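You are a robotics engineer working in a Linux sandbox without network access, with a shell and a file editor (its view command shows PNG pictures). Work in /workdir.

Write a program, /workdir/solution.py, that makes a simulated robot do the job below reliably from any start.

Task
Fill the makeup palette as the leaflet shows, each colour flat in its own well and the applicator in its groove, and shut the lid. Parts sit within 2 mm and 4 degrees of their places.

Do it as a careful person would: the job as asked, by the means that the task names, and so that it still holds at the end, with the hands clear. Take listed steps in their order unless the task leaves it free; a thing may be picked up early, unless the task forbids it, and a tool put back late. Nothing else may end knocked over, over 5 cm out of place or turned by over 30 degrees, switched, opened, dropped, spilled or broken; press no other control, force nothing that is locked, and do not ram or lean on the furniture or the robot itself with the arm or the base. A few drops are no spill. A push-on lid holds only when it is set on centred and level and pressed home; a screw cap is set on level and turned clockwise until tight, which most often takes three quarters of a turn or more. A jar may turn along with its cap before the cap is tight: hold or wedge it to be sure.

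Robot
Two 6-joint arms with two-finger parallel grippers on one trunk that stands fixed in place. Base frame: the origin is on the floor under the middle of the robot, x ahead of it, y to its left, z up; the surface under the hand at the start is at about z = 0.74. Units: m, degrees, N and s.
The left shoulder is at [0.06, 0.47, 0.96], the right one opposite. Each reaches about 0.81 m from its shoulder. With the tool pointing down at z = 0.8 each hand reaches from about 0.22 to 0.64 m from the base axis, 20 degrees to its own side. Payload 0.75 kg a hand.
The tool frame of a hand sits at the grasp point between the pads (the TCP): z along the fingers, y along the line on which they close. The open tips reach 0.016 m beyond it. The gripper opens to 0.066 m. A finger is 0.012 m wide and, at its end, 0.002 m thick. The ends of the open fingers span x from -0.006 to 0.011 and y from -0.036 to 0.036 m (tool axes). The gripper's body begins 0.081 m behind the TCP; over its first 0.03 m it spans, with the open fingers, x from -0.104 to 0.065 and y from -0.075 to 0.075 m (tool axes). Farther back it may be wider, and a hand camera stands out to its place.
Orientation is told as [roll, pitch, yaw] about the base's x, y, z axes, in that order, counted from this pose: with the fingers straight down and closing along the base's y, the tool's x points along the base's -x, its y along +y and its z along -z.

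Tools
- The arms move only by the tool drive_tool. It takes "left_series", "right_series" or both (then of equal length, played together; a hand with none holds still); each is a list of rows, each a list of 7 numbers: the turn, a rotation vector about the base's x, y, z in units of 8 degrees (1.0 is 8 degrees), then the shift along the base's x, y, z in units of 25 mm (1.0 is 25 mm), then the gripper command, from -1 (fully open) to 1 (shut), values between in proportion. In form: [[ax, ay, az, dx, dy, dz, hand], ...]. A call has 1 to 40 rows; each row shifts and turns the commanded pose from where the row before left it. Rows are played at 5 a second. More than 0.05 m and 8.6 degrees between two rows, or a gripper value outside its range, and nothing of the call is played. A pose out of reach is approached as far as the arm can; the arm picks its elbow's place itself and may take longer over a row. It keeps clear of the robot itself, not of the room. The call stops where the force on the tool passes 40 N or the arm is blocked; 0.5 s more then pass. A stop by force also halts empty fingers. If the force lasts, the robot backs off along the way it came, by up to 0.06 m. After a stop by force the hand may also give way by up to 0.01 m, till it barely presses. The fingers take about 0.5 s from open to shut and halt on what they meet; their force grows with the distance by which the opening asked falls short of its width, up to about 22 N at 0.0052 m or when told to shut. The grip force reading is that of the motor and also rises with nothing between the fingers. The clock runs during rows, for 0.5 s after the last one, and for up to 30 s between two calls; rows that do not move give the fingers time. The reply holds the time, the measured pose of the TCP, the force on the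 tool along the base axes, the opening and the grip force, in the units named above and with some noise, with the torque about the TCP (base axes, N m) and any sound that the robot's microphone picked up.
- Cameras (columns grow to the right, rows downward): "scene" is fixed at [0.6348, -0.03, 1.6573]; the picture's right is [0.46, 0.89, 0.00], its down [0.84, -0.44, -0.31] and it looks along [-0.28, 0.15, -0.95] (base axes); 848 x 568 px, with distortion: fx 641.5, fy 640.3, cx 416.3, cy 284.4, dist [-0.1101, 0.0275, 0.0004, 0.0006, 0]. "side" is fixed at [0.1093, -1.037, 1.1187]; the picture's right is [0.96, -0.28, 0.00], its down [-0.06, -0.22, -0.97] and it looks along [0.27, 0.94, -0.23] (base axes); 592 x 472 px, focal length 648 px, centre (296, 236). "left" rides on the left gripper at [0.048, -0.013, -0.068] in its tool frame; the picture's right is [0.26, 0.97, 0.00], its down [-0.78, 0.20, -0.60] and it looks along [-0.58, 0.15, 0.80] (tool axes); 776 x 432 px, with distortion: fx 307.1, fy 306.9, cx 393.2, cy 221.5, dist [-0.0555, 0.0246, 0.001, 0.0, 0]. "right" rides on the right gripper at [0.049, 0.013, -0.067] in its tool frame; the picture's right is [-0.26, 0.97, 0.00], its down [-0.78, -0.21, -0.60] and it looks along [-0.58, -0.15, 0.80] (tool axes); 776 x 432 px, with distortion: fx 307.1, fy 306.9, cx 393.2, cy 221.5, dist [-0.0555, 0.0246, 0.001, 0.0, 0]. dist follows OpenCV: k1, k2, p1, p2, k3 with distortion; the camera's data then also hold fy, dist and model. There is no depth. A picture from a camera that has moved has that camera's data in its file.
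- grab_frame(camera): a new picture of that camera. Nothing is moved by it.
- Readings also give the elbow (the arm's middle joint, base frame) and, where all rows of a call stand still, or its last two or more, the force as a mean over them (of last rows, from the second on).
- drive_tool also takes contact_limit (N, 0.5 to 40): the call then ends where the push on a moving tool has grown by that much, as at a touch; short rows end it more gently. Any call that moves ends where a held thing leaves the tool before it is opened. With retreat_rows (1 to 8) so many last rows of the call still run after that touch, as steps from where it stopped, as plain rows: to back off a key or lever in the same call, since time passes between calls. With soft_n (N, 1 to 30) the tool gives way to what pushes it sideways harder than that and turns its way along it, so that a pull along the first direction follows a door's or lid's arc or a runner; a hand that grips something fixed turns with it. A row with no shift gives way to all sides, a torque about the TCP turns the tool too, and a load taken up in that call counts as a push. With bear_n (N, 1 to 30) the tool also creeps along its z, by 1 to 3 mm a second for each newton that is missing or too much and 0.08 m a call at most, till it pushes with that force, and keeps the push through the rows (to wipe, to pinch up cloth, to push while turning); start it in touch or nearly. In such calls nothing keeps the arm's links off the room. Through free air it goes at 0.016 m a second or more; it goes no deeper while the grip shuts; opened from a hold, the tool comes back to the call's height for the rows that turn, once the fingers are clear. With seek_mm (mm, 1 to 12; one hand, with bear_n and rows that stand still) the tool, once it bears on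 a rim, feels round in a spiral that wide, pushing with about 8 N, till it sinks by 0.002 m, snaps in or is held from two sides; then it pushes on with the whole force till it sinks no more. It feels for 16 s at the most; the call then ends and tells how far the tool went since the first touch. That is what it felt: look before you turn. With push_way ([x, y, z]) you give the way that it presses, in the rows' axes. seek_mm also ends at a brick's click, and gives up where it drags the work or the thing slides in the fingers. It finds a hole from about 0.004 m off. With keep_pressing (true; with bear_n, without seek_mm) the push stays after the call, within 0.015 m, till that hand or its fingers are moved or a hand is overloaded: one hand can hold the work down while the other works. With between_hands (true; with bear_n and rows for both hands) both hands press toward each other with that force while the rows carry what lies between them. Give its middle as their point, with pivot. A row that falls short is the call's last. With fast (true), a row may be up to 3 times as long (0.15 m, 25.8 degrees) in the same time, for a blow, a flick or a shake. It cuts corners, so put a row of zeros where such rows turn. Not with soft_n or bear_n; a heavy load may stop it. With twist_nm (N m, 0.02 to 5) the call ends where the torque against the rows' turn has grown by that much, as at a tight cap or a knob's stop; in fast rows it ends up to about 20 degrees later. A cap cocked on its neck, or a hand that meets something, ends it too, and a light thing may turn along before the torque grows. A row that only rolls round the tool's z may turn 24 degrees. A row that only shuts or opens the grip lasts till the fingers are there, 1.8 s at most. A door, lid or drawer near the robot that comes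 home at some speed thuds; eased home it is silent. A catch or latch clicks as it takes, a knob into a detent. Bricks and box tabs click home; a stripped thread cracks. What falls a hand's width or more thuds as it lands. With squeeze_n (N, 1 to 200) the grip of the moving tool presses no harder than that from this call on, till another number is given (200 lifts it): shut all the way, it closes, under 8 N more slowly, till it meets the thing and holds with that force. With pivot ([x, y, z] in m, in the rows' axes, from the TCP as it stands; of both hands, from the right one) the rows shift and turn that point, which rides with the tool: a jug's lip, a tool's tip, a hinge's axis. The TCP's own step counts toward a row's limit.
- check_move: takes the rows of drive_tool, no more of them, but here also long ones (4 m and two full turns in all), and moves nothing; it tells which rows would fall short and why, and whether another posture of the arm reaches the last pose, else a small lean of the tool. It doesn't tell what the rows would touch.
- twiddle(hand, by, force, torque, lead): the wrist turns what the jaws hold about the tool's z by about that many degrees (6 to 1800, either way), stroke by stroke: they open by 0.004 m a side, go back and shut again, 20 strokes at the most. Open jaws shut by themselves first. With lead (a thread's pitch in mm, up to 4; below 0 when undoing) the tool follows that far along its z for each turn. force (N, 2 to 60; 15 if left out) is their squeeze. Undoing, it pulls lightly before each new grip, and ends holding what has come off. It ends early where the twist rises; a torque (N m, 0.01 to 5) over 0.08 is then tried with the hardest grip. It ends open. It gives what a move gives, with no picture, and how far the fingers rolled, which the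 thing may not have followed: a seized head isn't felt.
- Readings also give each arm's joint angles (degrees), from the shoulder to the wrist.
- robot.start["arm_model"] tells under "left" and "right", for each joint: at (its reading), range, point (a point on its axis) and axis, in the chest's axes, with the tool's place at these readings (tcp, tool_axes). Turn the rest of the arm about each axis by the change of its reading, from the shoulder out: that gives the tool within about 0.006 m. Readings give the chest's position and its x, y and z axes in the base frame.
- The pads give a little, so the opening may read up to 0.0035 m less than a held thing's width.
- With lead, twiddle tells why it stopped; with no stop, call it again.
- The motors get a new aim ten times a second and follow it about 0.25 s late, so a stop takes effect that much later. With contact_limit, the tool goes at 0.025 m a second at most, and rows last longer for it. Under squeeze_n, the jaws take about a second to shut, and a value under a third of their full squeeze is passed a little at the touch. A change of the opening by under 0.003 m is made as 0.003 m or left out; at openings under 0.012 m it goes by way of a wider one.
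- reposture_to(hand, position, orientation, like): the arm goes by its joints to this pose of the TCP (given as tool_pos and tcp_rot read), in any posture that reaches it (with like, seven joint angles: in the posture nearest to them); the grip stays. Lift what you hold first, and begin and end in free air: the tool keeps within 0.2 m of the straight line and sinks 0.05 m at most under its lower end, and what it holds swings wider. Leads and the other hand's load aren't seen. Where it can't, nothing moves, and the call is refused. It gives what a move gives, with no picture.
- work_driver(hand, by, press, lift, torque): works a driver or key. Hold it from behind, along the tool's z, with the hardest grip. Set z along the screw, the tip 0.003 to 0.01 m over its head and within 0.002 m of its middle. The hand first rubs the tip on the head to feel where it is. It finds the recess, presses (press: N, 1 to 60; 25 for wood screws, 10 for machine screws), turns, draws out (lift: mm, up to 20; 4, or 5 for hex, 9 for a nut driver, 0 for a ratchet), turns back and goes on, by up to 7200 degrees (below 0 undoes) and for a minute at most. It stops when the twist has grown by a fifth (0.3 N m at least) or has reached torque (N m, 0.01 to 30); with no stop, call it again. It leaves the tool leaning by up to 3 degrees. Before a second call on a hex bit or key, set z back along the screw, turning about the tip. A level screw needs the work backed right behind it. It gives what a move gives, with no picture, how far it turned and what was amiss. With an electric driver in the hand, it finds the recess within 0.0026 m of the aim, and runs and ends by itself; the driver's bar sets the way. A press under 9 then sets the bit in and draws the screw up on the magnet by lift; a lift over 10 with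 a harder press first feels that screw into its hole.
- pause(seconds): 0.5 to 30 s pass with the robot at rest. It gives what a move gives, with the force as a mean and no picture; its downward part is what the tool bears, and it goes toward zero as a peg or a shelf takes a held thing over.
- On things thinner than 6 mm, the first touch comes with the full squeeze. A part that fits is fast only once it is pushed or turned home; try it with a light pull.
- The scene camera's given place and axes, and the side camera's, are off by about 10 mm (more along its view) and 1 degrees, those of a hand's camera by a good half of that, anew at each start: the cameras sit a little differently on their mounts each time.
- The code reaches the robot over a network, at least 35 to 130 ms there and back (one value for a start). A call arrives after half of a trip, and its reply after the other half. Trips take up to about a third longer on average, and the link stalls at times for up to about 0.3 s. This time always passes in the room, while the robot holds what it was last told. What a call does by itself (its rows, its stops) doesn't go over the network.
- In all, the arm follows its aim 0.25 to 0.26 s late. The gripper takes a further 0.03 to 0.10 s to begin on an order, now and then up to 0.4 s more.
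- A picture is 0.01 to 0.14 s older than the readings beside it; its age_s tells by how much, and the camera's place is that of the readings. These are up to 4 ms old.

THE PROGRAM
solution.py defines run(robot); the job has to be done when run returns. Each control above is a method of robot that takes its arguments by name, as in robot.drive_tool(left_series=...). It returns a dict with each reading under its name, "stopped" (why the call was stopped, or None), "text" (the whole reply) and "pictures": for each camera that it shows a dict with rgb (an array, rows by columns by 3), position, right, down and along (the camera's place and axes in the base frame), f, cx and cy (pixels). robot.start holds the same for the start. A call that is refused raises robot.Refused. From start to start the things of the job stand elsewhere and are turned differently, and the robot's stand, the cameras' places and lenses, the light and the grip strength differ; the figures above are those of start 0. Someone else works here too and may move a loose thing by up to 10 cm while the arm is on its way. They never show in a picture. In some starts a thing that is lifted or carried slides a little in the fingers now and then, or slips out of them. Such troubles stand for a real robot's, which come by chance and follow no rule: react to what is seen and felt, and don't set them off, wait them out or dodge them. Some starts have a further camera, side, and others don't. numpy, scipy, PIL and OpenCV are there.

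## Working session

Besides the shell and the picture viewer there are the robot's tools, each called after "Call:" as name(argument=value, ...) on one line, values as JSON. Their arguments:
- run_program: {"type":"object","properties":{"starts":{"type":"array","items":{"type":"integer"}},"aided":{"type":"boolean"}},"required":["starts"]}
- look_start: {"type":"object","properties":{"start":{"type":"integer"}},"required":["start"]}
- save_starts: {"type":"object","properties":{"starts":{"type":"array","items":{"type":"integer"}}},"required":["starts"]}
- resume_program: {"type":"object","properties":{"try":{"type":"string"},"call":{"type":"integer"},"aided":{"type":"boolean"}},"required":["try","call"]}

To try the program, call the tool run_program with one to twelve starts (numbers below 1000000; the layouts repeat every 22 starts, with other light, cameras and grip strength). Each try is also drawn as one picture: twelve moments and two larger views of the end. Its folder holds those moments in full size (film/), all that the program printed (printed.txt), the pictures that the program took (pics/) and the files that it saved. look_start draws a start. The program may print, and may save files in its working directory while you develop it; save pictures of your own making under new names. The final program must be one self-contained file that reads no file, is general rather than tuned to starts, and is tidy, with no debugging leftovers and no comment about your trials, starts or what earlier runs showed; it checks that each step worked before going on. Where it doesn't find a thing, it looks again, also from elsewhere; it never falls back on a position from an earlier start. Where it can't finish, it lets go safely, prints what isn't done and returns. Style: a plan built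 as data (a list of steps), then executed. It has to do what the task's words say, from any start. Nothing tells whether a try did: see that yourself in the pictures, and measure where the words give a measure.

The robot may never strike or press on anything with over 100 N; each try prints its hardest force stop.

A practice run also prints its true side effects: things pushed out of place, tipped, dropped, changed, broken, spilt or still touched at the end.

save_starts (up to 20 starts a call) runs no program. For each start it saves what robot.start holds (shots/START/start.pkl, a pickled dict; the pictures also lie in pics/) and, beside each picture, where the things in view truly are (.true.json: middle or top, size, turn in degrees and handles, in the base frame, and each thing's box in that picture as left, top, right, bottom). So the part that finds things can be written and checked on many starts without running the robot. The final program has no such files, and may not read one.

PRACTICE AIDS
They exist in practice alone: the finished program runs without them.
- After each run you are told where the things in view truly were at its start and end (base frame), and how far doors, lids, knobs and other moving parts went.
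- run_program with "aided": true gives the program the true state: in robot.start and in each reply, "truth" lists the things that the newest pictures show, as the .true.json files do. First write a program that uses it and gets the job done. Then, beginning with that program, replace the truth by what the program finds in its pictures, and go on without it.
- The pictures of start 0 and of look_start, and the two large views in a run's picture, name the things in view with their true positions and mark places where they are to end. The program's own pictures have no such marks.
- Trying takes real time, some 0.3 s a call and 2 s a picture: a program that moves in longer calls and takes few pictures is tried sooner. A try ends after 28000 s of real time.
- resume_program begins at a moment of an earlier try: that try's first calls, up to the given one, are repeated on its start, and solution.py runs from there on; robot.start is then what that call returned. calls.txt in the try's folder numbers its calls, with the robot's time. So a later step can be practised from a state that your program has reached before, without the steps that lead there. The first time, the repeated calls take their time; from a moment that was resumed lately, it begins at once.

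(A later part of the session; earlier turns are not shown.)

```bash
cd /workdir; cat src/d_arm.py src/e_sight.py
```

```text
# ---------------------------------------------------------------- the arms

SHOULDER = np.array([60.0, 470.0, 960.0])
UPPER_ARM, FOREARM, HAND, BEND = 305.94, 300.0, 199.7, 11.31
JOINT_LOW, JOINT_HIGH = np.array([-160, -90, 25, -160, 16, -172]), np.array([160, 69.5, 165, 160, 122, 172])
JOINT_SPARE = np.array([2, 3, 12, 2, 2, 2])       # kept free at work, for pressing and for sane force readings
FRICTION_BAND = np.array([0.27, 0.8, 0.5, 0.2, 0.2, 0.2])      # the lead that a joint needs before it moves
STIFFNESS = 1600.0      # of the three upper joints, in N mm per degree
POINTING_DOWN = np.diag([-1.0, 1, -1])
TIP = np.array([3.8, 0, 15.5])
FULL_OPENING = 66.0


class Mishap(Exception):
    """A step didn't work out, but may be tried again."""


class Arm:
    """One arm. Joint angles are those that the motors read; tool poses are the true ones, as far as known."""

    def __init__(self, robot, name, both):
        self.robot, self.name, self.both, self.reading = robot, name, both, robot.start
        self.side = 1 if name == "right" else -1
        self.shoulder = SHOULDER * (1, -self.side, 1)
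        self.errors = np.zeros(15)      # the shoulder's shift and turn, the joints' offsets, the camera's turn
        self.stated_mount = inv(self.read_pose()) @ stated_pose(robot.start["pictures"][name])
        self.mount, self.mismatches = self.stated_mount, []
        self.command, self.grip, self.clicked = None, -1.0, False
        self.offset, self.way, self.stuck = np.zeros(6), np.zeros(6), np.zeros(6, bool)

    def wrist_turn(self, joints):
        twist, pitch, roll = joints[3:]
        return rot_z(self.side * twist) @ rot_y(pitch) @ rot_z(self.side * roll)

    def forward(self, joints):
        base, shoulder, elbow = joints[:3]
        upper = rot_z(self.side * base) @ rot_y(shoulder + BEND)
        fore = upper @ rot_y(elbow - BEND)
        hand = fore @ self.wrist_turn(joints)
        return pose(self.shoulder + UPPER_ARM * upper[:, 2] + FOREARM * fore[:, 2] + HAND * hand[:, 2], hand)

    def upper_joints(self, point, place):
        """The three upper joints that bring a point, given from the elbow in the forearm's axes, to the place."""
        x, y, z = place - self.shoulder
        out, lower = np.sqrt(max(x * x + y * y - point[1] ** 2, 1)), np.hypot(point[0], point[2])
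        span = np.clip(np.hypot(out, z), abs(UPPER_ARM - lower) + 1, UPPER_ARM + lower - 0.01)
        base = np.arctan2(y, x) - np.arctan2(point[1], out)
        shoulder = np.arctan2(out, z) - np.arccos((UPPER_ARM ** 2 + span ** 2 - lower ** 2) / (2 * UPPER_ARM * span))
        elbow = np.arccos((span ** 2 - UPPER_ARM ** 2 - lower ** 2) / (2 * UPPER_ARM * lower)) - np.arctan2(point[0], point[2])
        return np.degrees([self.side * base, shoulder, elbow]) + (0, -BEND, BEND)

    def inverse(self, tool):
        base, shoulder, elbow = self.upper_joints(FOREARM * UP, tool[:3, 3] - HAND * tool[:3, 2])
        hand = (rot_z(self.side * base) @ rot_y(shoulder + elbow)).T @ tool[:3, :3]
        twist, pitch, roll = np.degrees([np.arctan2(hand[1, 2], hand[0, 2]), np.arccos(np.clip(hand[2, 2], -1, 1)),
                                         np.arctan2(hand[2, 1], -hand[2, 0])])
        return np.array([base, shoulder, elbow, self.side * twist, pitch, self.side * roll])

    def tool_at(self, joints, errors=None):
        errors = self.errors if errors is None else errors
        return nudge(errors[:6], self.shoulder) @ self.forward(joints + errors[6:12])

    def camera_at(self, joints, errors=None):
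        errors = self.errors if errors is None else errors
        return self.tool_at(joints, errors) @ nudge(np.r_[0, 0, 0, errors[12:]], TIP) @ self.mount

    def joints_for(self, tool):
        return self.inverse(inv(nudge(self.errors[:6], self.shoulder)) @ tool) - self.errors[6:12]

    def tip_at(self, joints):
        return carry(self.tool_at(joints), TIP)

    def height_of(self, point):
        return carry(self.tool, point)[2]

    def moved_to(self, joints, place):
        """The same wrist angles, with the upper joints turned so that the fingertips come to the place."""
        tip = FOREARM * UP + self.wrist_turn(joints + self.errors[6:12]) @ (TIP + HAND * UP)
        upper = self.upper_joints(tip, carry(inv(nudge(self.errors[:6], self.shoulder)), place))
        return np.r_[upper - self.errors[6:9], joints[3:]]

    def raised(self, joints, level, shift=(0, 0, 0)):
        """The joints that shift the fingertips and lift them to the level, if they are lower."""
        return self.moved_to(joints, np.maximum(self.tip_at(joints) + shift, (-np.inf, -np.inf, level)))

    def read_pose(self):
        turn = Rotation.from_euler("xyz", self.reading[self.name + "_tcp_rot"], degrees=True).as_matrix()
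        return pose(1000 * np.asarray(self.reading[self.name + "_tool_pos"]), turn @ POINTING_DOWN)

    def joints_in(self, picture):
        """The joints at the moment of a picture. On average, the camera's stated place has to agree with the readings."""
        tool = stated_pose(picture) @ inv(self.stated_mount)
        self.mismatches.append(step_of(inv(tool) @ self.read_pose()))
        return self.inverse(tool @ nudge(np.median(self.mismatches, 0)))

    @property
    def joints(self):
        return self.inverse(self.read_pose())

    @property
    def tool(self):
        return self.tool_at(self.joints)

    @property
    def width(self):
        return 1000 * self.reading[self.name + "_width"]

    def holding(self, joints):
        """The command under which the soft joints come to rest at these angles."""
        return joints + self.offset - (0, 0.15 + 1.35 * np.sin(np.radians(joints[1] + BEND)), 0.6, 0, 0, 0)

    def anchor(self):
        """Rows are steps from the commanded pose, which no reading tells: this sets it, if it isn't known."""
        if self.command is not None:
            return
        self.offset, self.way = np.zeros(6), np.zeros(6)
        self.command = self.forward(self.holding(self.joints))
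        angles = Rotation.from_matrix(self.command[:3, :3] @ POINTING_DOWN).as_euler("xyz", degrees=True)
        with suppress(self.robot.Refused):
            self.reading = self.robot.reposture_to(hand=self.name, position=list(self.command[:3, 3] / 1000),
                                                   orientation=list(angles),
                                                   like=list(self.reading[self.name + "_joint angles"]))

    def play(self, rows):
        for first in range(0, len(rows), 40):
            self.reading = self.robot.drive_tool(**{self.name + "_series": rows[first:first + 40]})
            self.clicked |= "click" in str(self.reading.get("heard"))
            if self.reading["stopped"]:
                for arm in self.both:
                    arm.command = None
                raise Mishap(f"the {self.name} arm was stopped: {self.reading['stopped']}")

    def rows_to(self, joints):
        goal = self.forward(joints)
        turn, shift = turn_of(goal[:3, :3] @ self.command[:3, :3].T), goal[:3, 3] - self.command[:3, 3]
        count = int(max(norm(turn) / 8.3, norm(shift) / 48)) + 1
        self.command = goal
        return [[*(turn / 8 / count), *(shift / 25 / count), self.grip]] * count

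    def line(self, first, last, stride=24, bulge=0.0):
        """Joint angles that lead from the first to the last, slower toward both ends.

        The fingertips go straight, but for a bulge along the base's x."""
        start, way = self.tip_at(first), self.tip_at(last) - self.tip_at(first)
        size = max(np.hypot(norm(way), 2.5 * bulge) / stride, abs(last - first).max() / 6)
        shares = 0.5 - 0.5 * np.cos(np.linspace(0, np.pi, int(1.6 * size + 2 * size ** 0.5 + 1.9))[1:])
        return [self.moved_to(first + share * (last - first), start + share * way + (bulge * np.sin(np.pi * share), 0, 0))
                for share in shares]

    def can_follow(self, path):
        low, high = np.minimum(JOINT_LOW, self.joints - 1), np.maximum(JOINT_HIGH, self.joints + 1)
        return all(np.all((low <= joints) & (joints <= high)) for joints in path)

    def follow(self, path):
        """Goes through these joint angles, each joint's command leading by its friction."""
        self.anchor()
        rows, previous = [], self.joints
        for joints in path:
            self.way = np.where(abs(joints - previous) > 0.02, np.sign(joints - previous), self.way)
            rows += self.rows_to(self.holding(joints) + self.way * FRICTION_BAND)
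            previous = joints
        self.play(rows + self.rest(1))
        short = step_of(inv(self.tool) @ self.tool_at(previous))
        if norm(short[:3]) > 25 or norm(short[3:]) > 6:
            self.command = None
            raise Mishap(f"the {self.name} arm fell short")
        dbg('arrived', self.name, self.tip_at(self.joints) - self.tip_at(previous), 'offset', self.offset, level=2)
        bent = np.sin(np.radians(previous[4])) ** 2       # in a straight wrist, twist and roll stand in for each other
        self.offset = np.clip(self.offset + 0.6 * (previous - self.joints) * (1, 1, 1, bent, 1, bent), -1.5, 1.5)

    def go_straight(self, goal, stride=24):
        path = self.line(self.joints, self.joints_for(goal), stride)
        if not self.can_follow(path):
            raise Mishap(f"the {self.name} arm can't go straight there")
        self.follow(path)

    def rise_to(self, level):
        """Lifts the fingertips straight up to the level, if they are lower."""
        if self.tip_at(self.joints)[2] < level - 3:
            self.follow(self.line(self.joints, self.raised(self.joints, level), 7))

    def slopes(self, point):
        """How a point on the tool moves with each of the three upper joints."""
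        joints = self.joints
        return jacobian(lambda upper: carry(self.tool_at(np.r_[upper, joints[3:]]), point), joints[:3])

    def creep(self, point, step, lead=0.9):
        """A small step of a point on the tool, made with the three upper joints, which slip less than the wrist.

        No joint's command leads by more than so many degrees beyond its friction, which bounds the force."""
        self.anchor()
        start, slopes = self.joints, self.slopes(point)
        change = np.linalg.solve(slopes, step)
        if step[2] <= 0 and change[1] < 0:      # turning the shoulder back would shake the whole arm
            change = np.insert(np.linalg.solve(slopes[:2, ::2], step[:2]), 1, 0)
        change = np.r_[change * (abs(change) * norm(slopes, axis=0) > 0.3), 0, 0, 0]
        way = np.where(change == 0, self.way, np.sign(change))
        push = np.maximum(0.65 * abs(change), 0.1 * (self.stuck & (way == self.way))) * np.sign(change)
        aim = self.inverse(self.command) + push + 0.75 * (way - self.way) * FRICTION_BAND
        aim = np.clip(aim, self.holding(start) - FRICTION_BAND - lead, self.holding(start) + FRICTION_BAND + lead)
        self.play(self.rows_to(aim) + self.rest(2))
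        self.way, self.stuck = way, (change != 0) & (abs(self.joints - start) < 0.03)

    def relax(self):
        """Takes all lead off the command, so that friction holds the arm where it is."""
        self.way = np.zeros(6)
        self.play(self.rows_to(self.holding(self.joints)) + self.rest(1))

    def sink(self, point, goal, tolerance, gate):
        """Lowers a point on the tool to the goal, or till it rests on something, and returns what is still missing.

        It passes the height gate over the goal only while it is within tolerance sideways, and then lets itself be guided."""
        previous, idle = np.inf, 0
        for _ in range(40):
            missing = goal - carry(self.tool, point)
            aside, height = norm(missing[:2]), -missing[2]
            dbg('sink', missing, None if self.command is None else self.inverse(self.command) - self.holding(self.joints), level=2)
            may_drop = aside < tolerance or height > gate + 1.5
            idle, previous = (idle + may_drop) * (abs(height - previous) < 0.25), height
            if height < -0.8 or (height < 0.5 and aside < 1.5 * tolerance) or idle > 5:
                break
            drop = np.clip(height, 0, max(1.3, 0.5 * (height - gate))) if may_drop else 0
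            self.creep(point, np.r_[missing[:2] * (aside > tolerance or height > gate), -drop])
        return missing

    def press(self, point, level):
        """Pushes a point on the tool lightly down toward the level."""
        for _ in range(4):
            height = self.height_of(point) - level
            dbg('press', round(height, 2), None if self.command is None else self.inverse(self.command) - self.holding(self.joints), level=2)
            if height > 0.6:
                self.creep(point, (0, 0, -min(height + 1, 4)), lead=1.3)

    def rock(self, point):
        """Bears down with 2 N while leaning with 3 N to all sides in turn, so that a caught edge slides free."""
        slopes, rows = self.slopes(point), []
        for turn in range(8):
            side = rot_z(135 * turn)[:, 0]
            base, _, elbow = np.sign(np.linalg.solve(slopes, side - UP))
            lead = np.degrees(slopes.T @ (3 * side - 2 * UP)) / STIFFNESS + FRICTION_BAND[:3] * (base, 1, elbow)
            rows += self.rows_to(self.holding(self.joints) + np.r_[lead, 0, 0, (-1) ** (turn // 2)]) + self.rest(2)
        self.play(rows)

    def rest(self, count):
        return [[0, 0, 0, 0, 0, 0, self.grip]] * count

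    def open_to(self, width):
        self.grip = float(np.clip(1 - 2 * width / FULL_OPENING, -1, 1))
        self.play(self.rest(4))


# ---------------------------------------------------------------- where things truly are

ARM_DOUBT = np.r_[1, 1, 1, 0.2, 0.2, 0.2, 1, 1, 1, 2, 2, 2, 0.4, 0.4, 0.4]
LOOK_DOUBT = np.array([0.25, 0.25, 0.25, 0.12, 0.12, 0.12])

Shot = namedtuple("Shot", "arm picture joints width")


class Calibration:
    """A Kalman filter over the errors of both arms and the poses of the palette and of one part."""

    def __init__(self, arms):
        self.arms, self.frames, self.doubts = arms, {}, {}
        self.slots = {"left": np.r_[0:15], "right": np.r_[15:30], "palette": np.r_[30:36], "part": np.r_[36:42]}
        self.covariance = np.diag(np.r_[ARM_DOUBT, ARM_DOUBT, np.ones(12)] ** 2)

    def expect(self, name, frame, doubt):
        """Forgets what was known of this thing's pose."""
        slot = self.slots[name]
        self.covariance[slot] = self.covariance[:, slot] = 0
        self.covariance[slot, slot], self.frames[name], self.doubts[name] = np.square(doubt), frame, doubt

    def loosen(self, name, doubt):
        self.covariance[self.slots[name], self.slots[name]] += np.square(doubt)

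    def learn(self, shot, name, fit, depth_doubt):
        """Takes in a pose that was fitted to a hand's picture. One that is far off means that the thing has moved."""
        arm, used = shot.arm, np.r_[self.slots[shot.arm.name], self.slots[name]]
        seen = inv(arm.camera_at(shot.joints)) @ fit.pose
        ray = np.r_[inv(seen)[:3, 3], 0, 0, 0] * depth_doubt
        noise = inv(0.3 * fit.information + 1e-4 * np.eye(6)) + np.diag(LOOK_DOUBT ** 2) + np.outer(ray, ray)

        def mismatch(step):
            camera = arm.camera_at(shot.joints, arm.errors + step[:15])
            return step_of(inv(self.frames[name] @ nudge(step[15:])) @ camera @ seen)

        def linearised():
            slopes = np.zeros((6, len(self.covariance)))
            slopes[:, used] = jacobian(mismatch, np.zeros(21))
            return slopes, mismatch(np.zeros(21))

        slopes, miss = linearised()
        if miss @ np.linalg.solve(slopes @ self.covariance @ slopes.T + noise, miss) > 40:
            dbg('moved', name, miss)
            self.expect(name, self.frames[name] @ nudge(miss * (1, 1, 0, 0, 0, 1)), self.doubts[name])
            slopes, miss = linearised()
        gain = self.covariance @ slopes.T @ inv(slopes @ self.covariance @ slopes.T + noise)
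        change, kept = -gain @ miss, np.eye(len(gain)) - gain @ slopes
        self.covariance = kept @ self.covariance @ kept.T + gain @ noise @ gain.T
        for each in self.arms:
            each.errors = each.errors + change[self.slots[each.name]]
        for each, frame in self.frames.items():
            self.frames[each] = frame @ nudge(change[self.slots[each]])
        return arm.camera_at(shot.joints) @ seen


def fit_mount(shots):
    """The camera's pose on the gripper, from pictures of the fingers at several openings; None if they don't show."""
    arm, shifts = shots[0].arm, grid(*[np.arange(-14, 15, 2)] * 2, np.arange(-12, 13, 4))
    views = {View(shot.picture, arm.stated_mount): partial(finger_edges, shot.width) for shot in shots}
    guesses = [guess for view, model in views.items() for guess in likely_poses(view, [np.eye(4)], model, shifts, 3, 2)]
    fits = [fit_edges(views, guess, (4, 4, 4, 0.6, 0.6, 0.6), (10, 8, 5, 3, 3), TIP) for guess in guesses]
    best = max(fits, key=lambda fit: fit.count)
    dbg('mount', [round(f.support, 2) for f in fits], step_of(best.pose))
    return inv(best.pose) @ arm.stated_mount if best.support > 0.6 else None


class Sight:
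    """Takes the pictures and keeps what they have shown."""

    def __init__(self, robot, arms, parts):
        self.robot, self.parts, self.calibration = robot, parts, Calibration(arms)
        self.scene_pose = stated_pose(robot.start["pictures"]["scene"])
        self.colours, self.gains = defaultdict(list), defaultdict(partial(np.ones, 3))
        self.table, self.palette, self.palette_is_sure = None, None, False

    def shoot(self, arm):
        picture = self.robot.grab_frame(camera=arm.name)["pictures"][arm.name]
        return Shot(arm, picture, arm.joints_in(picture), arm.width)

    def view(self, shot, hidden=()):
        """The view of a hand's camera without the fingers and without these further bodies in the tool frame."""
        view = View(shot.picture, shot.arm.camera_at(shot.joints), self.gains[shot.arm.name])
        return view.hiding(shot.arm.tool_at(shot.joints), [*finger_hulls(shot.width), *hidden])

    def balance(self, camera, view, palette):
        """The palette's known colour tells each camera's brightness and colour cast."""
        seen = view.colour_at(palette, grid(np.arange(-86, 30, 36), (-46, -10, 26, 62), [0]))
        if seen is not None:
            red, green, blue = seen / view.gain
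            self.colours[camera].append((red if red < 245 else max(red, 1.24 * green), green, blue))      # if washed out
            self.gains[camera] = PALETTE_COLOUR / np.median(self.colours[camera], 0)

    # ---- the palette

    def best_palette(self, view, guesses, spread, reaches, needed):
        views = {view: partial(palette_edges, self.parts)}
        fits = [fit_edges(views, guess, spread, reaches, tolerance=0.4 + 0.4 * reaches[-1]) for guess in guesses]
        best = max(fits, key=lambda fit: fit.count * fit.support ** 2)
        dbg('palette fit', round(best.support, 2), best.count, level=2)
        return best if best.support > needed and best.count > (40 if best.support > 0.9 else 70) else None

    def search_palette(self, view, spread=(10, 10, 15, 1, 1, 5)):
        """Looks for the palette anywhere and turned any way."""
        searches = palette_guesses(view, self.parts, np.array([*WORK_MIDDLE, TABLE + PALETTE_HEIGHT]), 350)
        fits = (self.best_palette(view, guesses, spread, (6, 4, 3, 2), 0.7) for guesses in searches)
        return next(filter(None, fits), None)

    def expect_palette(self, frame):
        self.palette, self.palette_is_sure = levelled(frame, TABLE + PALETTE_HEIGHT), False
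        self.calibration.expect("palette", self.palette, (20, 20, 0.3, 0.1, 0.1, 3))

    def scene_view(self, register):
        """A view from the scene camera, and whether it shows the palette.

        With register the palette's known pose sets the camera's pose right, unless it has plainly moved."""
        picture = self.robot.grab_frame(camera="scene")["pictures"]["scene"]
        view, first = View(picture, self.scene_pose), self.palette is None
        fit = self.search_palette(view) if first or register else self.search_palette(view, (10, 10, 1, 0.2, 0.2, 5))
        if fit:
            self.balance("scene", view, fit.pose)
            change = None if first else step_of(inv(self.palette) @ fit.pose)
            dbg('scene palette', round(fit.support, 2), change)
            moved = first or norm(change[:2]) > (40 if register else 7) or abs(change[5]) > 4
            if moved:
                self.expect_palette(fit.pose)
            if first or (register and not moved):
                self.scene_pose = self.palette @ inv(fit.pose) @ self.scene_pose
        return View(picture, self.scene_pose, self.gains["scene"]), fit is not None

    def see_palette(self, shot, hidden=(), from_afar=False):
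        """Fits the palette at or near its place. A close view may mistake one well for the next, so it looks no farther."""
        view, expected = self.view(shot, hidden), self.palette
        fit = self.best_palette(view, [expected], (4, 4, 4, 1.5, 1.5, 1.5), (8, 5, 3, 3), 0.85)
        for reach, swing, needed in ((45, 9, 0.85), (120, 24, 0.75)) if from_afar else ((12, 6, 0.62),):
            if not fit:
                frames = [expected @ pose(rotation=rot_z(yaw)) for yaw in range(-swing, swing + 1, 3)]
                shifts = grid(*[np.arange(-reach, reach + 1, 3)] * 2, [0])
                guesses = likely_poses(view, frames, partial(palette_edges, self.parts), shifts, 3.5, 5)
                spread = (10, 10, 10, 3, 3, 3) if from_afar else (4, 4, 4, 1.5, 1.5, 1.5)
                fit = self.best_palette(view, [expected, *guesses], spread, (10, 6, 6, 3, 3), needed)
        if not fit:
            self.palette_is_sure = False
            raise Mishap("the palette is not where it was")
        self.palette_is_sure |= from_afar
        self.balance(shot.arm.name, view, fit.pose)
        self.calibration.loosen("palette", (0.2, 0.2, 0, 0, 0, 0.1))
        self.palette = self.calibration.learn(shot, "palette", fit, 0.002)
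        dbg('palette', round(fit.support, 2), fit.count, step_of(inv(expected) @ self.palette), level=1 + (fit.support > 0.85 and apart(expected, self.palette) < 2))

    # ---- the parts

    def search_part(self, view, part, centre, radius):
        """The part's pose, or None: not at a place that has proved empty, in another's well or on the leaflet."""
        barred = part.not_at + [self.palette @ other.seat for other in self.parts if other.seated is not None]
        for found in part_finds(view, part, part_guesses(view, part, centre, radius)):
            on_leaflet = self.table is not None and self.table.before_leaflet(found[None, :3, 3]) < 0
            if not on_leaflet and all(apart(found, place) > 6 for place in barred):
                return found
        return None

    def see_part(self, shot, part, first):
        """Finds a part that lies at or near where it is expected, and refines its pose look by look."""
        view, expected = self.view(shot), part.pose
        near = part_finds(view, part, near_guesses(view, part, expected))
        found = near[0] if near else self.search_part(view, part, expected[:3, 3], 120)
        if found is None:
            part.pose, part.not_at = None, part.not_at + [expected]
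            raise Mishap(f"the {part.name} is not where it was")
        level = usual_level(self.palette, found)
        if level is None and (first or lean_of(inv(expected) @ found) > 6):
            self.calibration.expect("part", found, (20, 20, 10, 15, 15, 20))
        elif first:
            self.calibration.expect("part", levelled(found, level), (20, 20, 0.4, 0.3, 0.3, 20))
        start = part.twin(found, yaw_of(self.calibration.frames["part"]))
        fit = fit_edges({view: partial(part_edges, part)}, start, (5, 5, 5, 1, 1, 3), (3, 3))
        seen = self.calibration.learn(shot, "part", fit, 0.015)
        part.pose = self.calibration.frames["part"]
        dbg('part', part.name, round(fit.support, 2), 'found', step_of(inv(expected) @ found)[:3], 'lean', round(lean_of(found), 1), 'residual', step_of(inv(part.pose) @ seen), 'z', round(part.pose[2, 3], 1), level=1 + (fit.support > 0.8 and norm((found - expected)[:3, 3]) < 6))

    def see_held(self, shot, part, expected):
        """The held part's pose in the tool frame. It may have slid and swung, but the pads keep it in their middle."""
        tool, view = shot.arm.tool_at(shot.joints), self.view(shot)
        across, views = abs(expected[1, :3]) > 0.7, {view: partial(part_edges, part)}
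        start = tool @ expected
        starts = [pose((guess - start)[:3, 3]) @ start for guess in near_guesses(view, part, start)]
        fits = []
        for swing in (0.5, 6):
            spread = np.r_[np.where(across, 0.5, (4, 4, 2)), np.where(across, swing, (0.3, 0.3, 1.5))]
            tries = [fit_edges(views, guess, spread, (10, 6, 3, 3)) for guess in starts]
            fits.append(max(tries, key=lambda fit: fit.count - 0.5 * apart(fit.pose, start)))
        best = fits[int(fits[0].support < 0.7 and fits[1].support > fits[0].support + 0.2)]
        dbg('held', [(round(f.support, 2), f.count, step_of(inv(tool @ expected) @ f.pose)) for f in fits], level=1 + (best is fits[0] and best.support > 0.7))
        if best.support < 0.5:
            return expected
        ray = view.eye(best.pose)       # a bright rim makes a part look nearer, so a small rise is not believed
        unreal = np.clip((inv(start) @ best.pose)[2, 3], -0.8, 3)
        return inv(tool) @ best.pose @ pose(-unreal * ray / ray[2])

    def palette_view(self, shot, doubtful):
        """The shot as a view in the palette's frame; the part that is in doubt has no say in where the palette is."""
        seat = inv(shot.arm.tool_at(shot.joints)) @ self.palette @ doubtful.seat
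        self.see_palette(shot, [carry(seat, doubtful.hull(3))])
        view = self.view(shot)
        view.pose = inv(self.palette) @ view.pose
        return view


def lie_of(part, views):
    """The part's pose at its well, from several views in the palette's frame, or None; and whether it sits flat."""
    models = {view: partial(part_edges, part, sunk=True) for view in views}
    starts = [part.seat, *near_guesses(views[0], part, part.seat @ pose(3 * UP))]
    spread = (3, 3, 3, 0.1 if part.half == STICK else 6, 6, 3)
    fits = [fit_edges(models, part.seat, spread, (3, 3))]
    fits += [fit_edges(models, start, spread, (10, 6, 3, 3)) for start in starts]
    best = max(fits, key=lambda fit: fit.count * (fit.pose[2, 3] > part.seat[2, 3] - 2))      # deeper lies only the empty well
    dbg('lie', part.name, round(best.support, 2), best.count, step_of(inv(part.seat) @ best.pose), 'highest', round(carry(inv(part.seat) @ best.pose, part.outline()[0])[:, 2].max(), 1))
    if best.support < 0.55 or best.pose[2, 3] < part.seat[2, 3] - 2 or not any(has_colour(view, part, best.pose) for view in views):
        return None, False
    offset = inv(part.seat) @ part.twin(best.pose, 0)
    if norm(offset[:2, 3]) > 2 or abs(yaw_of(offset)) > 4 or carry(offset, part.outline()[0])[:, 2].max() > 2.3:
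        return best.pose, False
    return fit_edges(models, part.seat, (0.6, 0.6, 0.001, 0.001, 0.001, 1), (4, 3)).pose, True
```

```bash
cd /workdir; cat src/f_routes.py; cat dev/hook.py; sed -n 1,300p src/g_job.py
```

```text
# ---------------------------------------------------------------- grasps and routes

GRIP_DEPTH, TIP_OVERHANG = 3.1, 1.1      # how far the grip lies under a top, and the fingers' corner under the grip
TRAVEL_LEVEL = RAIL_LEVEL + 22
DECK_FRONT, DECK_TOP, SHOULDER_RADIUS = 170.0, 835.0, 100.0
TILTS = (10, 18, 26, 34, 40)
LEVEL_HOLDS = [(hold, hold) for hold in product((True, False), TILTS)]      # the camera's side and the tilt, at both ends
TURNING_HOLDS = [((True, 40), (False, 47))]     # these stand a pan on its edge
HEADINGS = {ROUND: np.arange(0, 360, 10), OBLONG: np.arange(0, 360, 90), STICK: np.arange(0, 360, 180)}

# How far a route rises and draws back at its ends, whether toward the shoulder, and how far it bulges ahead.
DETOURS = sorted(grid((0, 40, 110, 180), (0, 50, 110, 180), (0, 1), (0, -50, 50, -100, 100, -160)),
                 key=lambda detour: abs(detour) @ (4, 1, 1, 0.7))

Stance = namedtuple("Stance", "arm camera_on_top tilt heading")
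Grasp = namedtuple("Grasp", "strain take give target")


def grip_point(stance):
    """The place near the fingertips' lowest corner that takes hold, in the tool frame."""
    return TIP + (-4.3 if stance.camera_on_top else 4.3, 0, 0)


def hand_pose(stance, place):
    """The tool pose whose fingers lean by the tilt toward the heading, close level and have their grip at place."""
    rotation = rot_z(stance.heading) @ rot_y(-stance.tilt) @ POINTING_DOWN @ rot_z(180 * stance.camera_on_top)
    return pose(place - rotation @ grip_point(stance), rotation)


def stances(arms, headings, tilts=TILTS):
    return [Stance(*choice) for choice in product(arms, (True, False), tilts, headings)]


def resemblance(stance, other):
    if stance[:2] != other[:2]:
        return 0
    return 0.4 * (abs(wrap(stance.heading - other.heading)) < 35) + 0.15 * (stance.tilt == other.tilt)


def box_points(*ranges):
    points = grid(*(np.linspace(low, high, int((high - low) / 16) + 2) for low, high in ranges))
    return points[np.isclose(points[..., None], ranges).any((1, 2))]


HAND_POINTS = np.vstack([box_points((-28, 28), (-75, 75), (-100, -76)), box_points((-35, 35), (-35, 35), (-240, -100)),
                         box_points((-112, -55), (-23, 23), (-150, -103)), box_points((44, 66), (-26, 26), (-88, -66)),
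                         box_points((-33, 33), (-55, 55), (-76, -45))])
OPEN_FINGERS, SHUT_FINGERS = (np.vstack([grid((-1.5, 9), (-half, 0, half), [15.5]),
                                         grid((-11, 14), (-half - 11, 0, half + 11), [-12])]) for half in (25, 2))


class Room:
    """What the hands must keep clear of: the things on the table, the robot's trunk, the leaflet and the open lid."""

    def __init__(self, table=None, palette=None, fingers=OPEN_FINGERS):
        self.table, self.fingers = table, fingers
        self.from_lid = None if palette is None else inv(lid_frame(palette, LID_OPEN))

    def gaps(self, tool):
        """The room from the hand to the table's things, the trunk, the leaflet and the lid, and from the fingers to the lid."""
        hand, gaps = carry(tool, HAND_POINTS), np.full(5, np.inf)
        points = np.vstack([hand, carry(tool, self.fingers)])
        x, y, z = hand.T
        gaps[0] = z.min() - RAIL_LEVEL + 10
        gaps[1] = min(np.maximum(x - DECK_FRONT, z - DECK_TOP).min(),
                      np.hypot(x - SHOULDER[0], abs(y) - SHOULDER[1]).min() - SHOULDER_RADIUS)
        if self.table is not None:
            gaps[2] = self.table.before_leaflet(points)
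        if self.from_lid is not None:
            beyond = abs(carry(self.from_lid, points) + (0, LID_LENGTH / 2, 0)) - (PALETTE_HALF[0], LID_LENGTH / 2, 4)
            gaps[3:] = [part.min() for part in np.split(norm(np.maximum(beyond, 0), axis=1), [len(hand)])]
        return gaps

    def tightness(self, stance, place):
        """How near the hand comes to its joints' limits and to things; infinite where it can't stand so."""
        tool = hand_pose(stance, place)
        joints = stance.arm.joints_for(tool)
        margins = np.minimum(joints - JOINT_LOW, JOINT_HIGH - joints) - JOINT_SPARE
        gap = self.gaps(tool).min() if margins.min() > 0 else 0
        return np.inf if gap < 6 else np.square(np.maximum(13 - margins, 0) / 10).sum() + (max(28 - gap, 0) / 10) ** 2

    def strain(self, stance, place, heights=(0, 30)):
        """How awkward it is to work at these heights over the place. A camera that looks steeply down sees best."""
        slant = stance.tilt + (-28 if stance.camera_on_top else 28)
        return (slant / 22) ** 2 + np.mean([self.tightness(stance, place + height * UP) for height in heights])

    def is_easy(self, arms, part, frame, limit):
        options = stances(arms, yaw_of(frame) + HEADINGS[part.half])
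        return any(self.strain(stance, frame[:3, 3]) < limit for stance in options)

    def route(self, arm, goal, load):
        """Joint angles along a clear way to the goal, kept as low as the fingers and the load's points allow."""
        ends, hanging = (arm.joints, arm.joints_for(goal)), np.vstack([self.fingers, *load])
        needed = np.minimum((18, 10, 18, 18, 18), np.minimum(self.gaps(arm.tool), self.gaps(goal)) - 3)

        def lowest(joints):
            return carry(arm.tool_at(joints), hanging)[:, 2].min()

        best, least = None, 0.6
        for rise, retreat, homeward, bulge in DETOURS:
            backs = [(arm.shoulder - tool[:3, 3] if homeward else -tool[:3, 2]) * (1, 1, 0) for tool in (arm.tool, goal)]
            vias = [arm.raised(end, TRAVEL_LEVEL + rise, retreat * unit(back)) for end, back in zip(ends, backs)]
            floor = min(map(lowest, vias))
            across = [arm.raised(joints, 0, max(floor - lowest(joints), 0) * UP) for joints in arm.line(*vias, bulge=bulge)]
            path = arm.line(ends[0], vias[0]) + across + arm.line(vias[1], ends[1])
            if arm.can_follow(path):
                lack = np.max([(needed - self.gaps(arm.tool_at(joints))) / np.maximum(needed, 1) for joints in path])
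                best, least = (path, lack) if lack < least else (best, least)
            if least <= 0:
                break
        if best is None:
            raise Mishap(f"the {arm.name} arm has no clear way")
        dbg('route', round(least, 2), rise, retreat, homeward, bulge, level=1 + (least <= 0))
        return best

    def best_grasp(self, arms, part, source, target, holds=LEVEL_HOLDS):
        """The least awkward stances for taking the part at the source pose and setting it down at the target pose."""
        headings, best = HEADINGS[part.half], Grasp(np.inf, None, None, target)
        for arm, ends in product(arms, holds):
            options, costs, joints = [], [], []
            for frame, hold in zip((source, target), ends):
                options.append([Stance(arm, *hold, yaw_of(frame) + heading) for heading in headings])
                costs.append(np.array([self.strain(stance, frame[:3, 3]) for stance in options[-1]]))
                joints.append(np.array([arm.joints_for(hand_pose(stance, frame[:3, 3])) for stance in options[-1]]))
            costs[0] += [(part.slope_across(source, stance.heading) / 3) ** 2 for stance in options[0]]
            for missed in part.missed:
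                costs[0] += 5 * np.exp(-(wrap(yaw_of(source) + headings - missed, 180) / 40) ** 2)
            for tried in part.tried:
                for end, old in enumerate((tried.take, tried.give)):
                    costs[end] += [resemblance(stance, old) for stance in options[end]]
            swing = abs(joints[0][:, None] - joints[1]).max(2) / 90
            total = (costs[0] + abs(joints[0] - arm.joints).max(1) / 400)[:, None] + 1.5 * costs[1] + swing ** 2
            if part.half != ROUND:
                total[(headings[:, None] - headings) % 180 != 0] = np.inf
            i, j = np.unravel_index(total.argmin(), total.shape)
            if total[i, j] < best.strain:
                best = Grasp(total[i, j], options[0][i], options[1][j], target)
        return best


import pickle as _pickle, time as _time, traceback as _tb
_LOG=[]
def dbg(*a,level=1):
    if a[0]=='truth':
        p=a[1]; n=p.name if p.half==STICK else p.name+(' eyeshadow pan' if p.half==ROUND else ' pan'); T=ROBOT.truth
        if n not in T or 'makeup palette' not in T: return
        w=T['makeup palette']; W=pose(np.array(w['centre'][:2]+[.754])*1000,rot_z(w['yaw']))@pose((0,-2,0))
        a=('TRUTH',n,carry(inv(W@p.well),np.array(T[n]['centre'])*1000+[0,0,4]),'tilt',T[n].get('tilt'),'yaw',T[n].get('yaw',0)-w['yaw'],'palette',w['centre'],w['yaw'])
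    line=f'[{len(ROBOT.log)-1}] '+' '.join(str(x) for x in a); _LOG.append(('  ' if level>1 else '')+line)
    if a[0]=='MISHAP' and 'Traceback' in a[1]: print(line); raise SystemExit
class _Logged:
    def __init__(s,r):
        s._r=r; s.start=r.start; s.Refused=r.Refused; s.log=[('start',{},r.start)]; s.truth={}
        s._note(r.start)
    def _note(s,rep):
        for t in rep.get('truth',[]) or []: s.truth[t['name']]=t
    def __getattr__(s,n):
        f=getattr(s._r,n)
        def g(**k):
            rep=f(**k); s._note(rep)
            d={a:b for a,b in rep.items() if a!='text' or rep.get('stopped') or 'heard' in b or 'sound' in b or 'short' in b or 'microphone' in b}
            if d.get('pictures'): d['pictures']={c:{a:b for a,b in p.items() if a!='rgb'} for c,p in d['pictures'].items()}
            s.log.append((n,k,d))
            if 'text' in d and n!='grab_frame': dbg('TEXT',[l for l in d['text'].split('\n') if not l.startswith(('left_','right_','chest','time_s','truth'))])
            return rep
        return g
_STATES={}; _shoot=Sight.shoot
def _hook(self,arm):
    shot=_shoot(self,arm)
    _STATES[len(ROBOT.log)-1]=dict(width=shot.width,camera=arm.camera_at(shot.joints),tool=arm.tool_at(shot.joints),palette=None if self.palette is None else self.palette.copy(),seated=[p.seated for p in self.parts],poses=[p.pose for p in self.parts],gain=self.gains.get(arm.name),arm=arm.name)
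    return shot
Sight.shoot=_hook
_run=run
def run(robot):
    global ROBOT
    ROBOT=r=_Logged(robot); np.set_printoptions(suppress=True,precision=2,linewidth=200,legacy='1.25')
    try: _run(r)
    except SystemExit: pass
    except Exception: dbg(_tb.format_exc())
    finally:
        r.log[0]=('start',{},{**robot.start,'pictures':{c:{a:b for a,b in p.items() if a!='rgb'} for c,p in robot.start['pictures'].items()}})
        _pickle.dump(r.log,open('log.pkl','wb')); _pickle.dump(_STATES,open('states.pkl','wb')); open('debug.txt','w').write('\n'.join(_LOG)); print('calls',len(r.log),'cpu',round(_time.process_time(),1))


# ---------------------------------------------------------------- moving about and finding things

Load = namedtuple("Load", "part stance held source")
ALL_ROUND = range(0, 360, 15)


class Bench:
    """The two arms, which move one at a time, and what is known of the things before them."""

    def __init__(self, robot):
        self.robot, self.arms = robot, []
        self.arms += [Arm(robot, name, self.arms) for name in ("left", "right")]
        self.parts = [Part(*row) for row in LEAFLET]
        self.backs = {half: Back(half) for half in (ROUND, OBLONG)}
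        self.sight = Sight(robot, self.arms, self.parts)
        self.load, self.parked = None, set()

    @property
    def room(self):
        return Room(self.sight.table, self.sight.palette)

    def move(self, arm, goal):
        self.parked.discard(arm)
        arm.follow(self.room.route(arm, goal, [carry(self.load.held, self.load.part.hull())] if self.load else []))

    def park(self, *arms):
        for arm in arms:
            if arm not in self.parked:
                self.move(arm, hand_pose(Stance(arm, False, 0, 0), np.array([250, arm.shoulder[1], 980])))
                self.parked.add(arm)

    def travel(self, arm, goal):
        """Takes a hand to the goal by a clear way, with the other one out of the way."""
        self.park(*(other for other in self.arms if other is not arm))
        self.move(arm, goal)

    def hover(self, options, places, sights):
        """Brings a hand to the first place or another, in the easiest stance from which its camera has the sights."""
        room, best, choice = self.room, np.inf, None
        views = {arm: View(self.robot.start["pictures"][arm.name], arm.mount).hiding(np.eye(4), finger_hulls(50))
                 for arm in self.arms}
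        for place, stance in product(places, options):
            cost = room.strain(stance, place, [0]) + norm(place - places[0]) / 80
            if cost < best:
                tool, view = hand_pose(stance, place), views[stance.arm]
                cost += abs(stance.arm.joints_for(tool) - stance.arm.joints).max() / 300
                cost += 3 * (1 - sample(view.free, view.project(inv(tool), sights)[None]).mean())
            if cost < best:
                best, choice = cost, (stance, place)
        if choice is None:
            raise Mishap("no hand reaches there")
        dbg('hover', choice[0].arm.name, choice[0][1:], choice[1] - places[0], round(best, 1), level=2)
        self.travel(choice[0].arm, hand_pose(*choice))
        return choice[0]

    def hover_over_palette(self, arms, offset, tilt):
        places = self.sight.palette[:3, 3] + offset + grid((0, -60, 60), (0, -60, 60, -120, 120), [0])
        sights = carry(self.sight.palette, grid(np.linspace(-90, 90, 7), np.linspace(-70, 70, 5), [0]))
        return self.hover(stances(arms, ALL_ROUND, [tilt]), places, sights).arm

    def scan(self):
        """Views from the hands' cameras, high over the table."""
        for y in (0, 170, -170, 320, -320):
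            sights = grid((350, 450, 550), (y - 100, y, y + 100), [TABLE])
            arm = self.hover(stances(self.arms, ALL_ROUND, [34]), grid((420, 360), [y], [930]), sights).arm
            arm.open_to(FULL_OPENING)
            yield self.sight.view(self.sight.shoot(arm))

    def survey(self, register=False):
        """Looks at the whole table with the hands out of the way."""
        self.park(*self.arms)
        view, found = self.sight.scene_view(register)
        if not found and not self.sight.palette_is_sure:
            fit = next(filter(None, map(self.sight.search_palette, self.scan())), None)
            if fit is None:
                raise Mishap("the palette is nowhere to be seen")
            self.sight.expect_palette(fit.pose)
        for part in self.parts:
            if part.seated is None and (part.pose is None or register):
                part.pose = self.sight.search_part(view, part, np.array([*WORK_MIDDLE, RAIL_LEVEL]), 400)
                dbg(part.name, None if part.pose is None else part.pose[:3, 3], level=1 + (part.pose is not None))
        rows = [part.pose[0, 3] for part in self.parts if part.pose is not None] or [self.sight.palette[0, 3]]
        last_row = self.sight.table.last_row if self.sight.table else np.median(rows) + 55
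        self.sight.table = Table(view, self.sight.palette, last_row)
        return view

    def calibrate(self, arm):
        """Learns where the camera sits from the fingers, and the joints' errors from looks at the palette."""
        self.hover_over_palette([arm], (-50, -60 * arm.side, 110), 26)
        shots = []
        for width in (24, 45, FULL_OPENING):
            arm.open_to(width)
            shots.append(self.sight.shoot(arm))
        mount = fit_mount(shots)
        if mount is None:
            raise Mishap(f"the {arm.name} fingers don't show clearly")
        arm.mount = mount
        self.sight.see_palette(shots[-1], from_afar=True)
        for offset, tilt in (((-30, -70 * arm.side, 50), 12), ((-30, -20 * arm.side, 40), 38)):
            self.hover_over_palette([arm], offset, tilt)
            self.sight.see_palette(self.sight.shoot(arm))

    def locate_palette(self):
        """Finds the palette again if it was not where it was expected."""
        if self.sight.palette_is_sure:
            return
        self.survey()
        calibrated = [arm for arm in self.arms if arm.mount is not arm.stated_mount]
        if len(calibrated) == 2:
            arm = self.hover_over_palette(calibrated, (-50, 0, 110), 26)
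            arm.open_to(FULL_OPENING)
            self.sight.see_palette(self.sight.shoot(arm), from_afar=True)
            self.survey(register=True)

    def find(self, part):
        """The part's pose as the scene camera shows it, or else a hand's camera; None if none does."""
        searches = chain([(self.survey(), np.array([*WORK_MIDDLE, RAIL_LEVEL]), 400)],
                         ((view, np.r_[view.pose[:2, 3], RAIL_LEVEL], 220) for view in self.scan()))
        finds = (self.sight.search_part(view, part, centre, radius) for view, centre, radius in searches)
        return next((found for found in finds if found is not None), None)


# ---------------------------------------------------------------- the job

# Straight walls by which the palette can be pinched: middle, direction, thickness, and the wells beside them.
WALLS = [((58, 26), 0, 8.7, {"highlighter", "blusher"}), ((58, -10), 0, 8.7, {"blusher", "bronzer"}),
         ((87.7, 8), 90, 14.0, {"blusher"}), ((87.7, -28), 90, 14.0, {"bronzer"}),
         ((-35, -66), 0, 9.8, {"applicator"}), ((35, -66), 0, 9.8, {"applicator"})]

# Places behind the open lid for the fingertips: how far from its middle, and how far below its free edge.
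HOOK_PLACES = [(along, 15) for along in (0, -35, 35, -65, 65, -80, 80)] + [(-80, 45), (80, 45)]
LID_FALLS = 40.0

Hook = namedtuple("Hook", "strain stance along depth")


class Job(Bench):
    """The steps of the job. Each checks its outcome and raises Mishap where it has to be done again."""

    lid_is_shut = False

    # ---- the palette's place

    def all_in_reach(self, palette, limit):
        room, left = Room(self.sight.table, palette), [part for part in self.parts if part.seated is None]
        return (all(room.is_easy(self.arms, part, palette @ part.seat, limit) for part in reversed(left))
                and all(room.is_easy(self.arms, part, part.pose, 9) for part in left if part.pose is not None)
                and self.best_hook(pose((len(left), 0, 0)) @ palette) is not None)       # each part may push it a little

    def hardest_way(self, palette):
        """The strain of the part that is hardest to bring to its well."""
        left = [part for part in self.parts if part.seated is None and part.pose is not None]
        return max((self.easiest_way(part, palette, self.bare_spots(part, palette)).strain for part in left), default=0)

    def best_pinch(self, goal):
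        """The easiest wall and stance for drawing the palette to the goal: strain, wall, thickness, stance."""
        start, filled = self.sight.palette, {part.name for part in self.parts if part.seated is not None}
        rooms, best = (self.room, Room(self.sight.table, goal)), (np.inf,)
        for middle, direction, thickness, wells in WALLS:
            wall = np.array([*middle, -GRIP_DEPTH])
            for stance in stances(self.arms, [] if wells & filled else [direction, direction + 180], TILTS[:4]):
                strain = sum(room.strain(stance._replace(heading=stance.heading + yaw_of(frame)), carry(frame, wall))
                             for room, frame in zip(rooms, (start, goal)))
                best = min(best, (strain, wall, thickness, stance), key=lambda choice: choice[0])
        return best

    def handy_places(self):
        """Poses of the palette, over bare table, in which all that is left to do is within reach; the nearest first."""
        start, rim = self.sight.palette, outline(PALETTE_HALF, spacing=8)[0]
        moves = grid(np.arange(-160, 41, 20), np.arange(-60, 61, 20), [0], [0], [0], (0, -12, 12))
        for limit, move in product((1.5, 3, 6), sorted(moves, key=lambda move: norm(move * (1, 1, 0, 0, 0, 2.5)))):
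            way = [nudge(share * move, start[:3, 3]) @ start for share in np.linspace(0.2, 1, 5)]
            if min(self.sight.table.gap(carry(frame, rim)) for frame in way) > 9 and self.all_in_reach(way[-1], limit):
                if self.best_pinch(way[-1])[0] < 12:
                    yield way[-1]

    def better_place(self):
        """The nearest handy place from which every part has an easy way, or else the least bad of the first few."""
        best, least = None, np.inf
        for place in islice(self.handy_places(), 16):
            strain = self.hardest_way(pose((10, 0, 0)) @ place)
            dbg('place', place[:2, 3], round(yaw_of(place)), round(strain, 1))
            best, least = (place, strain) if strain < least else (best, least)
            if least < 9:
                break
        if best is None:
            raise Mishap("there is no better place for the palette")
        return best

    def bring_palette_near(self):
        """Where a well or the lid can't be reached, pinches a wall of the palette and draws it along the table."""
        self.locate_palette()
        if self.all_in_reach(self.sight.palette, 6) and self.hardest_way(self.sight.palette) < np.inf:
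            return
        goal = self.better_place()
        strain, wall, thickness, stance = self.best_pinch(goal)
        dbg('shift', step_of(inv(self.sight.palette) @ goal), goal[:2, 3], round(strain, 1), wall, stance.arm.name, stance[1:])
        arm = stance.arm

        def pinching(palette, height):
            return hand_pose(stance._replace(heading=stance.heading + yaw_of(palette)), carry(palette, wall) + height * UP)

        self.travel(arm, pinching(self.sight.palette, 30))
        arm.open_to(thickness + 20)
        self.sight.see_palette(self.sight.shoot(arm))
        arm.go_straight(pinching(self.sight.palette, 11), 7)
        self.sight.see_palette(self.sight.shoot(arm))
        arm.open_to(thickness + (6 if wall[1] < -60 else 12))
        missing = arm.sink(grip_point(stance), carry(self.sight.palette, wall), 1.4, GRIP_DEPTH + 1)
        arm.open_to(0)
        dbg('pinch', missing, arm.width)
        if missing[2] < -2 or not thickness - 4.5 < arm.width < thickness + 2:
            raise Mishap("the fingers missed the palette's wall")
        self.sight.palette_is_sure = False
        start = self.sight.palette
        for share in (0.1, 0.25, 0.5, 0.75, 1, 1):      # each leg makes up for the drag that the one before has shown
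            arm.go_straight(pinching(start @ nudge(share * step_of(inv(start) @ goal)), 0.5), 5)
        arm.relax()
        arm.open_to(thickness + 5)
        arm.rise_to(TRAVEL_LEVEL)
        self.sight.expect_palette(goal)
        self.locate_palette()
        dbg('shifted', step_of(inv(goal) @ self.sight.palette))
        if apart(self.sight.palette, goal) > 15:
            raise Mishap("the palette didn't come along")

    # ---- the parts

    def fill(self, part):
        """Brings the part into its well, by way of the bare table where no one grasp will do."""
        if part.seated is not None:
            return
        self.locate_palette()
        if part.pose is None:
            self.locate_part(part)
        if apart(part.pose, self.sight.palette @ part.seat) < 8 and self.examine(part):
            return
        for _ in range(3):
            if part.pose is None:
                self.locate_part(part)
            grasp = self.approach(part, self.next_grasp)
            self.take(part, grasp.take)
            if off_palette(self.sight.palette, grasp.target[:3, 3]) < 0:
                self.insert(part, grasp.give)
                if self.examine(part, grasp.give):
                    return
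                raise Mishap(f"the {part.name} doesn't lie flat in its well")
            self.set_down(grasp.give, grasp.target)
            part.tried = []
        raise Mishap(f"the {part.name} didn't get to its well")

    def locate_part(self, part):
        """Finds a part whose place isn't known. A pan that doesn't show may lie face down."""
        part.pose = self.find(part)
        if part.pose is None:
            part.pose, part.not_at = self.sight.palette @ part.seat, []     # the next try begins with a look at its well
            if part.half != STICK and self.turn_over(self.backs[part.half]):
                raise Mishap(f"the {part.name} lay face down")
            raise Mishap(f"the {part.name} is nowhere to be seen")

    def bare_spots(self, part, palette):
        """Poses for the part on the bare table, well apart: near its way, and midway between the arms."""
        middle, margin = (part.pose + palette @ part.seat)[:3, 3] / 2, part.half[0] + 30
        others = [other.pose[:3, 3] for other in self.parts if other.pose is not None and other is not part]
        places = [place for place in grid(np.arange(290, 560, 20), np.arange(-340, 341, 20), [TABLE + PART_HEIGHT])
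                  if min(self.sight.table.gap([place]), off_palette(palette, place)) > margin]
        chosen = []
        for count, remoteness in ((3, lambda place: place[0] + 3 * abs(place[1])), (12, lambda place: norm(place - middle))):
            for place in sorted(places, key=remoteness):
                if len(chosen) < count and all(norm(place - other) > 80 for other in others + chosen):
                    chosen.append(place)
        return [pose(place, rot_z(yaw)) for place in chosen for yaw in range(0, 180, 180 if part.half == ROUND else 30)]

    def easiest_way(self, part, palette, spots):
        """The first grasp on the way to the well, with the whole way's strain.

        A part that lies askew or awkwardly goes to one of the spots first."""
        room, seat = Room(self.sight.table, palette), palette @ part.seat
        best = room.best_grasp(self.arms, part, part.pose, seat)
        if usual_level(self.sight.palette, part.pose) is None:
            best = best._replace(strain=np.inf)
        for spot in spots if best.strain > 6 else []:
            first = room.best_grasp(self.arms, part, part.pose, spot)
            total = first.strain + 3
            if total < best.strain:
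                total += room.best_grasp(self.arms, part, spot, seat).strain
            if total < best.strain:
                best = first._replace(strain=total)
        return best

    def next_grasp(self, part):
        best = self.easiest_way(part, self.sight.palette, [])
        if best.strain > 6:
            self.survey()
            best = self.easiest_way(part, self.sight.palette, self.bare_spots(part, self.sight.palette))
        if best.strain == np.inf:
            self.bring_palette_near()
            raise Mishap(f"no hand can bring the {part.name} to its well")
```

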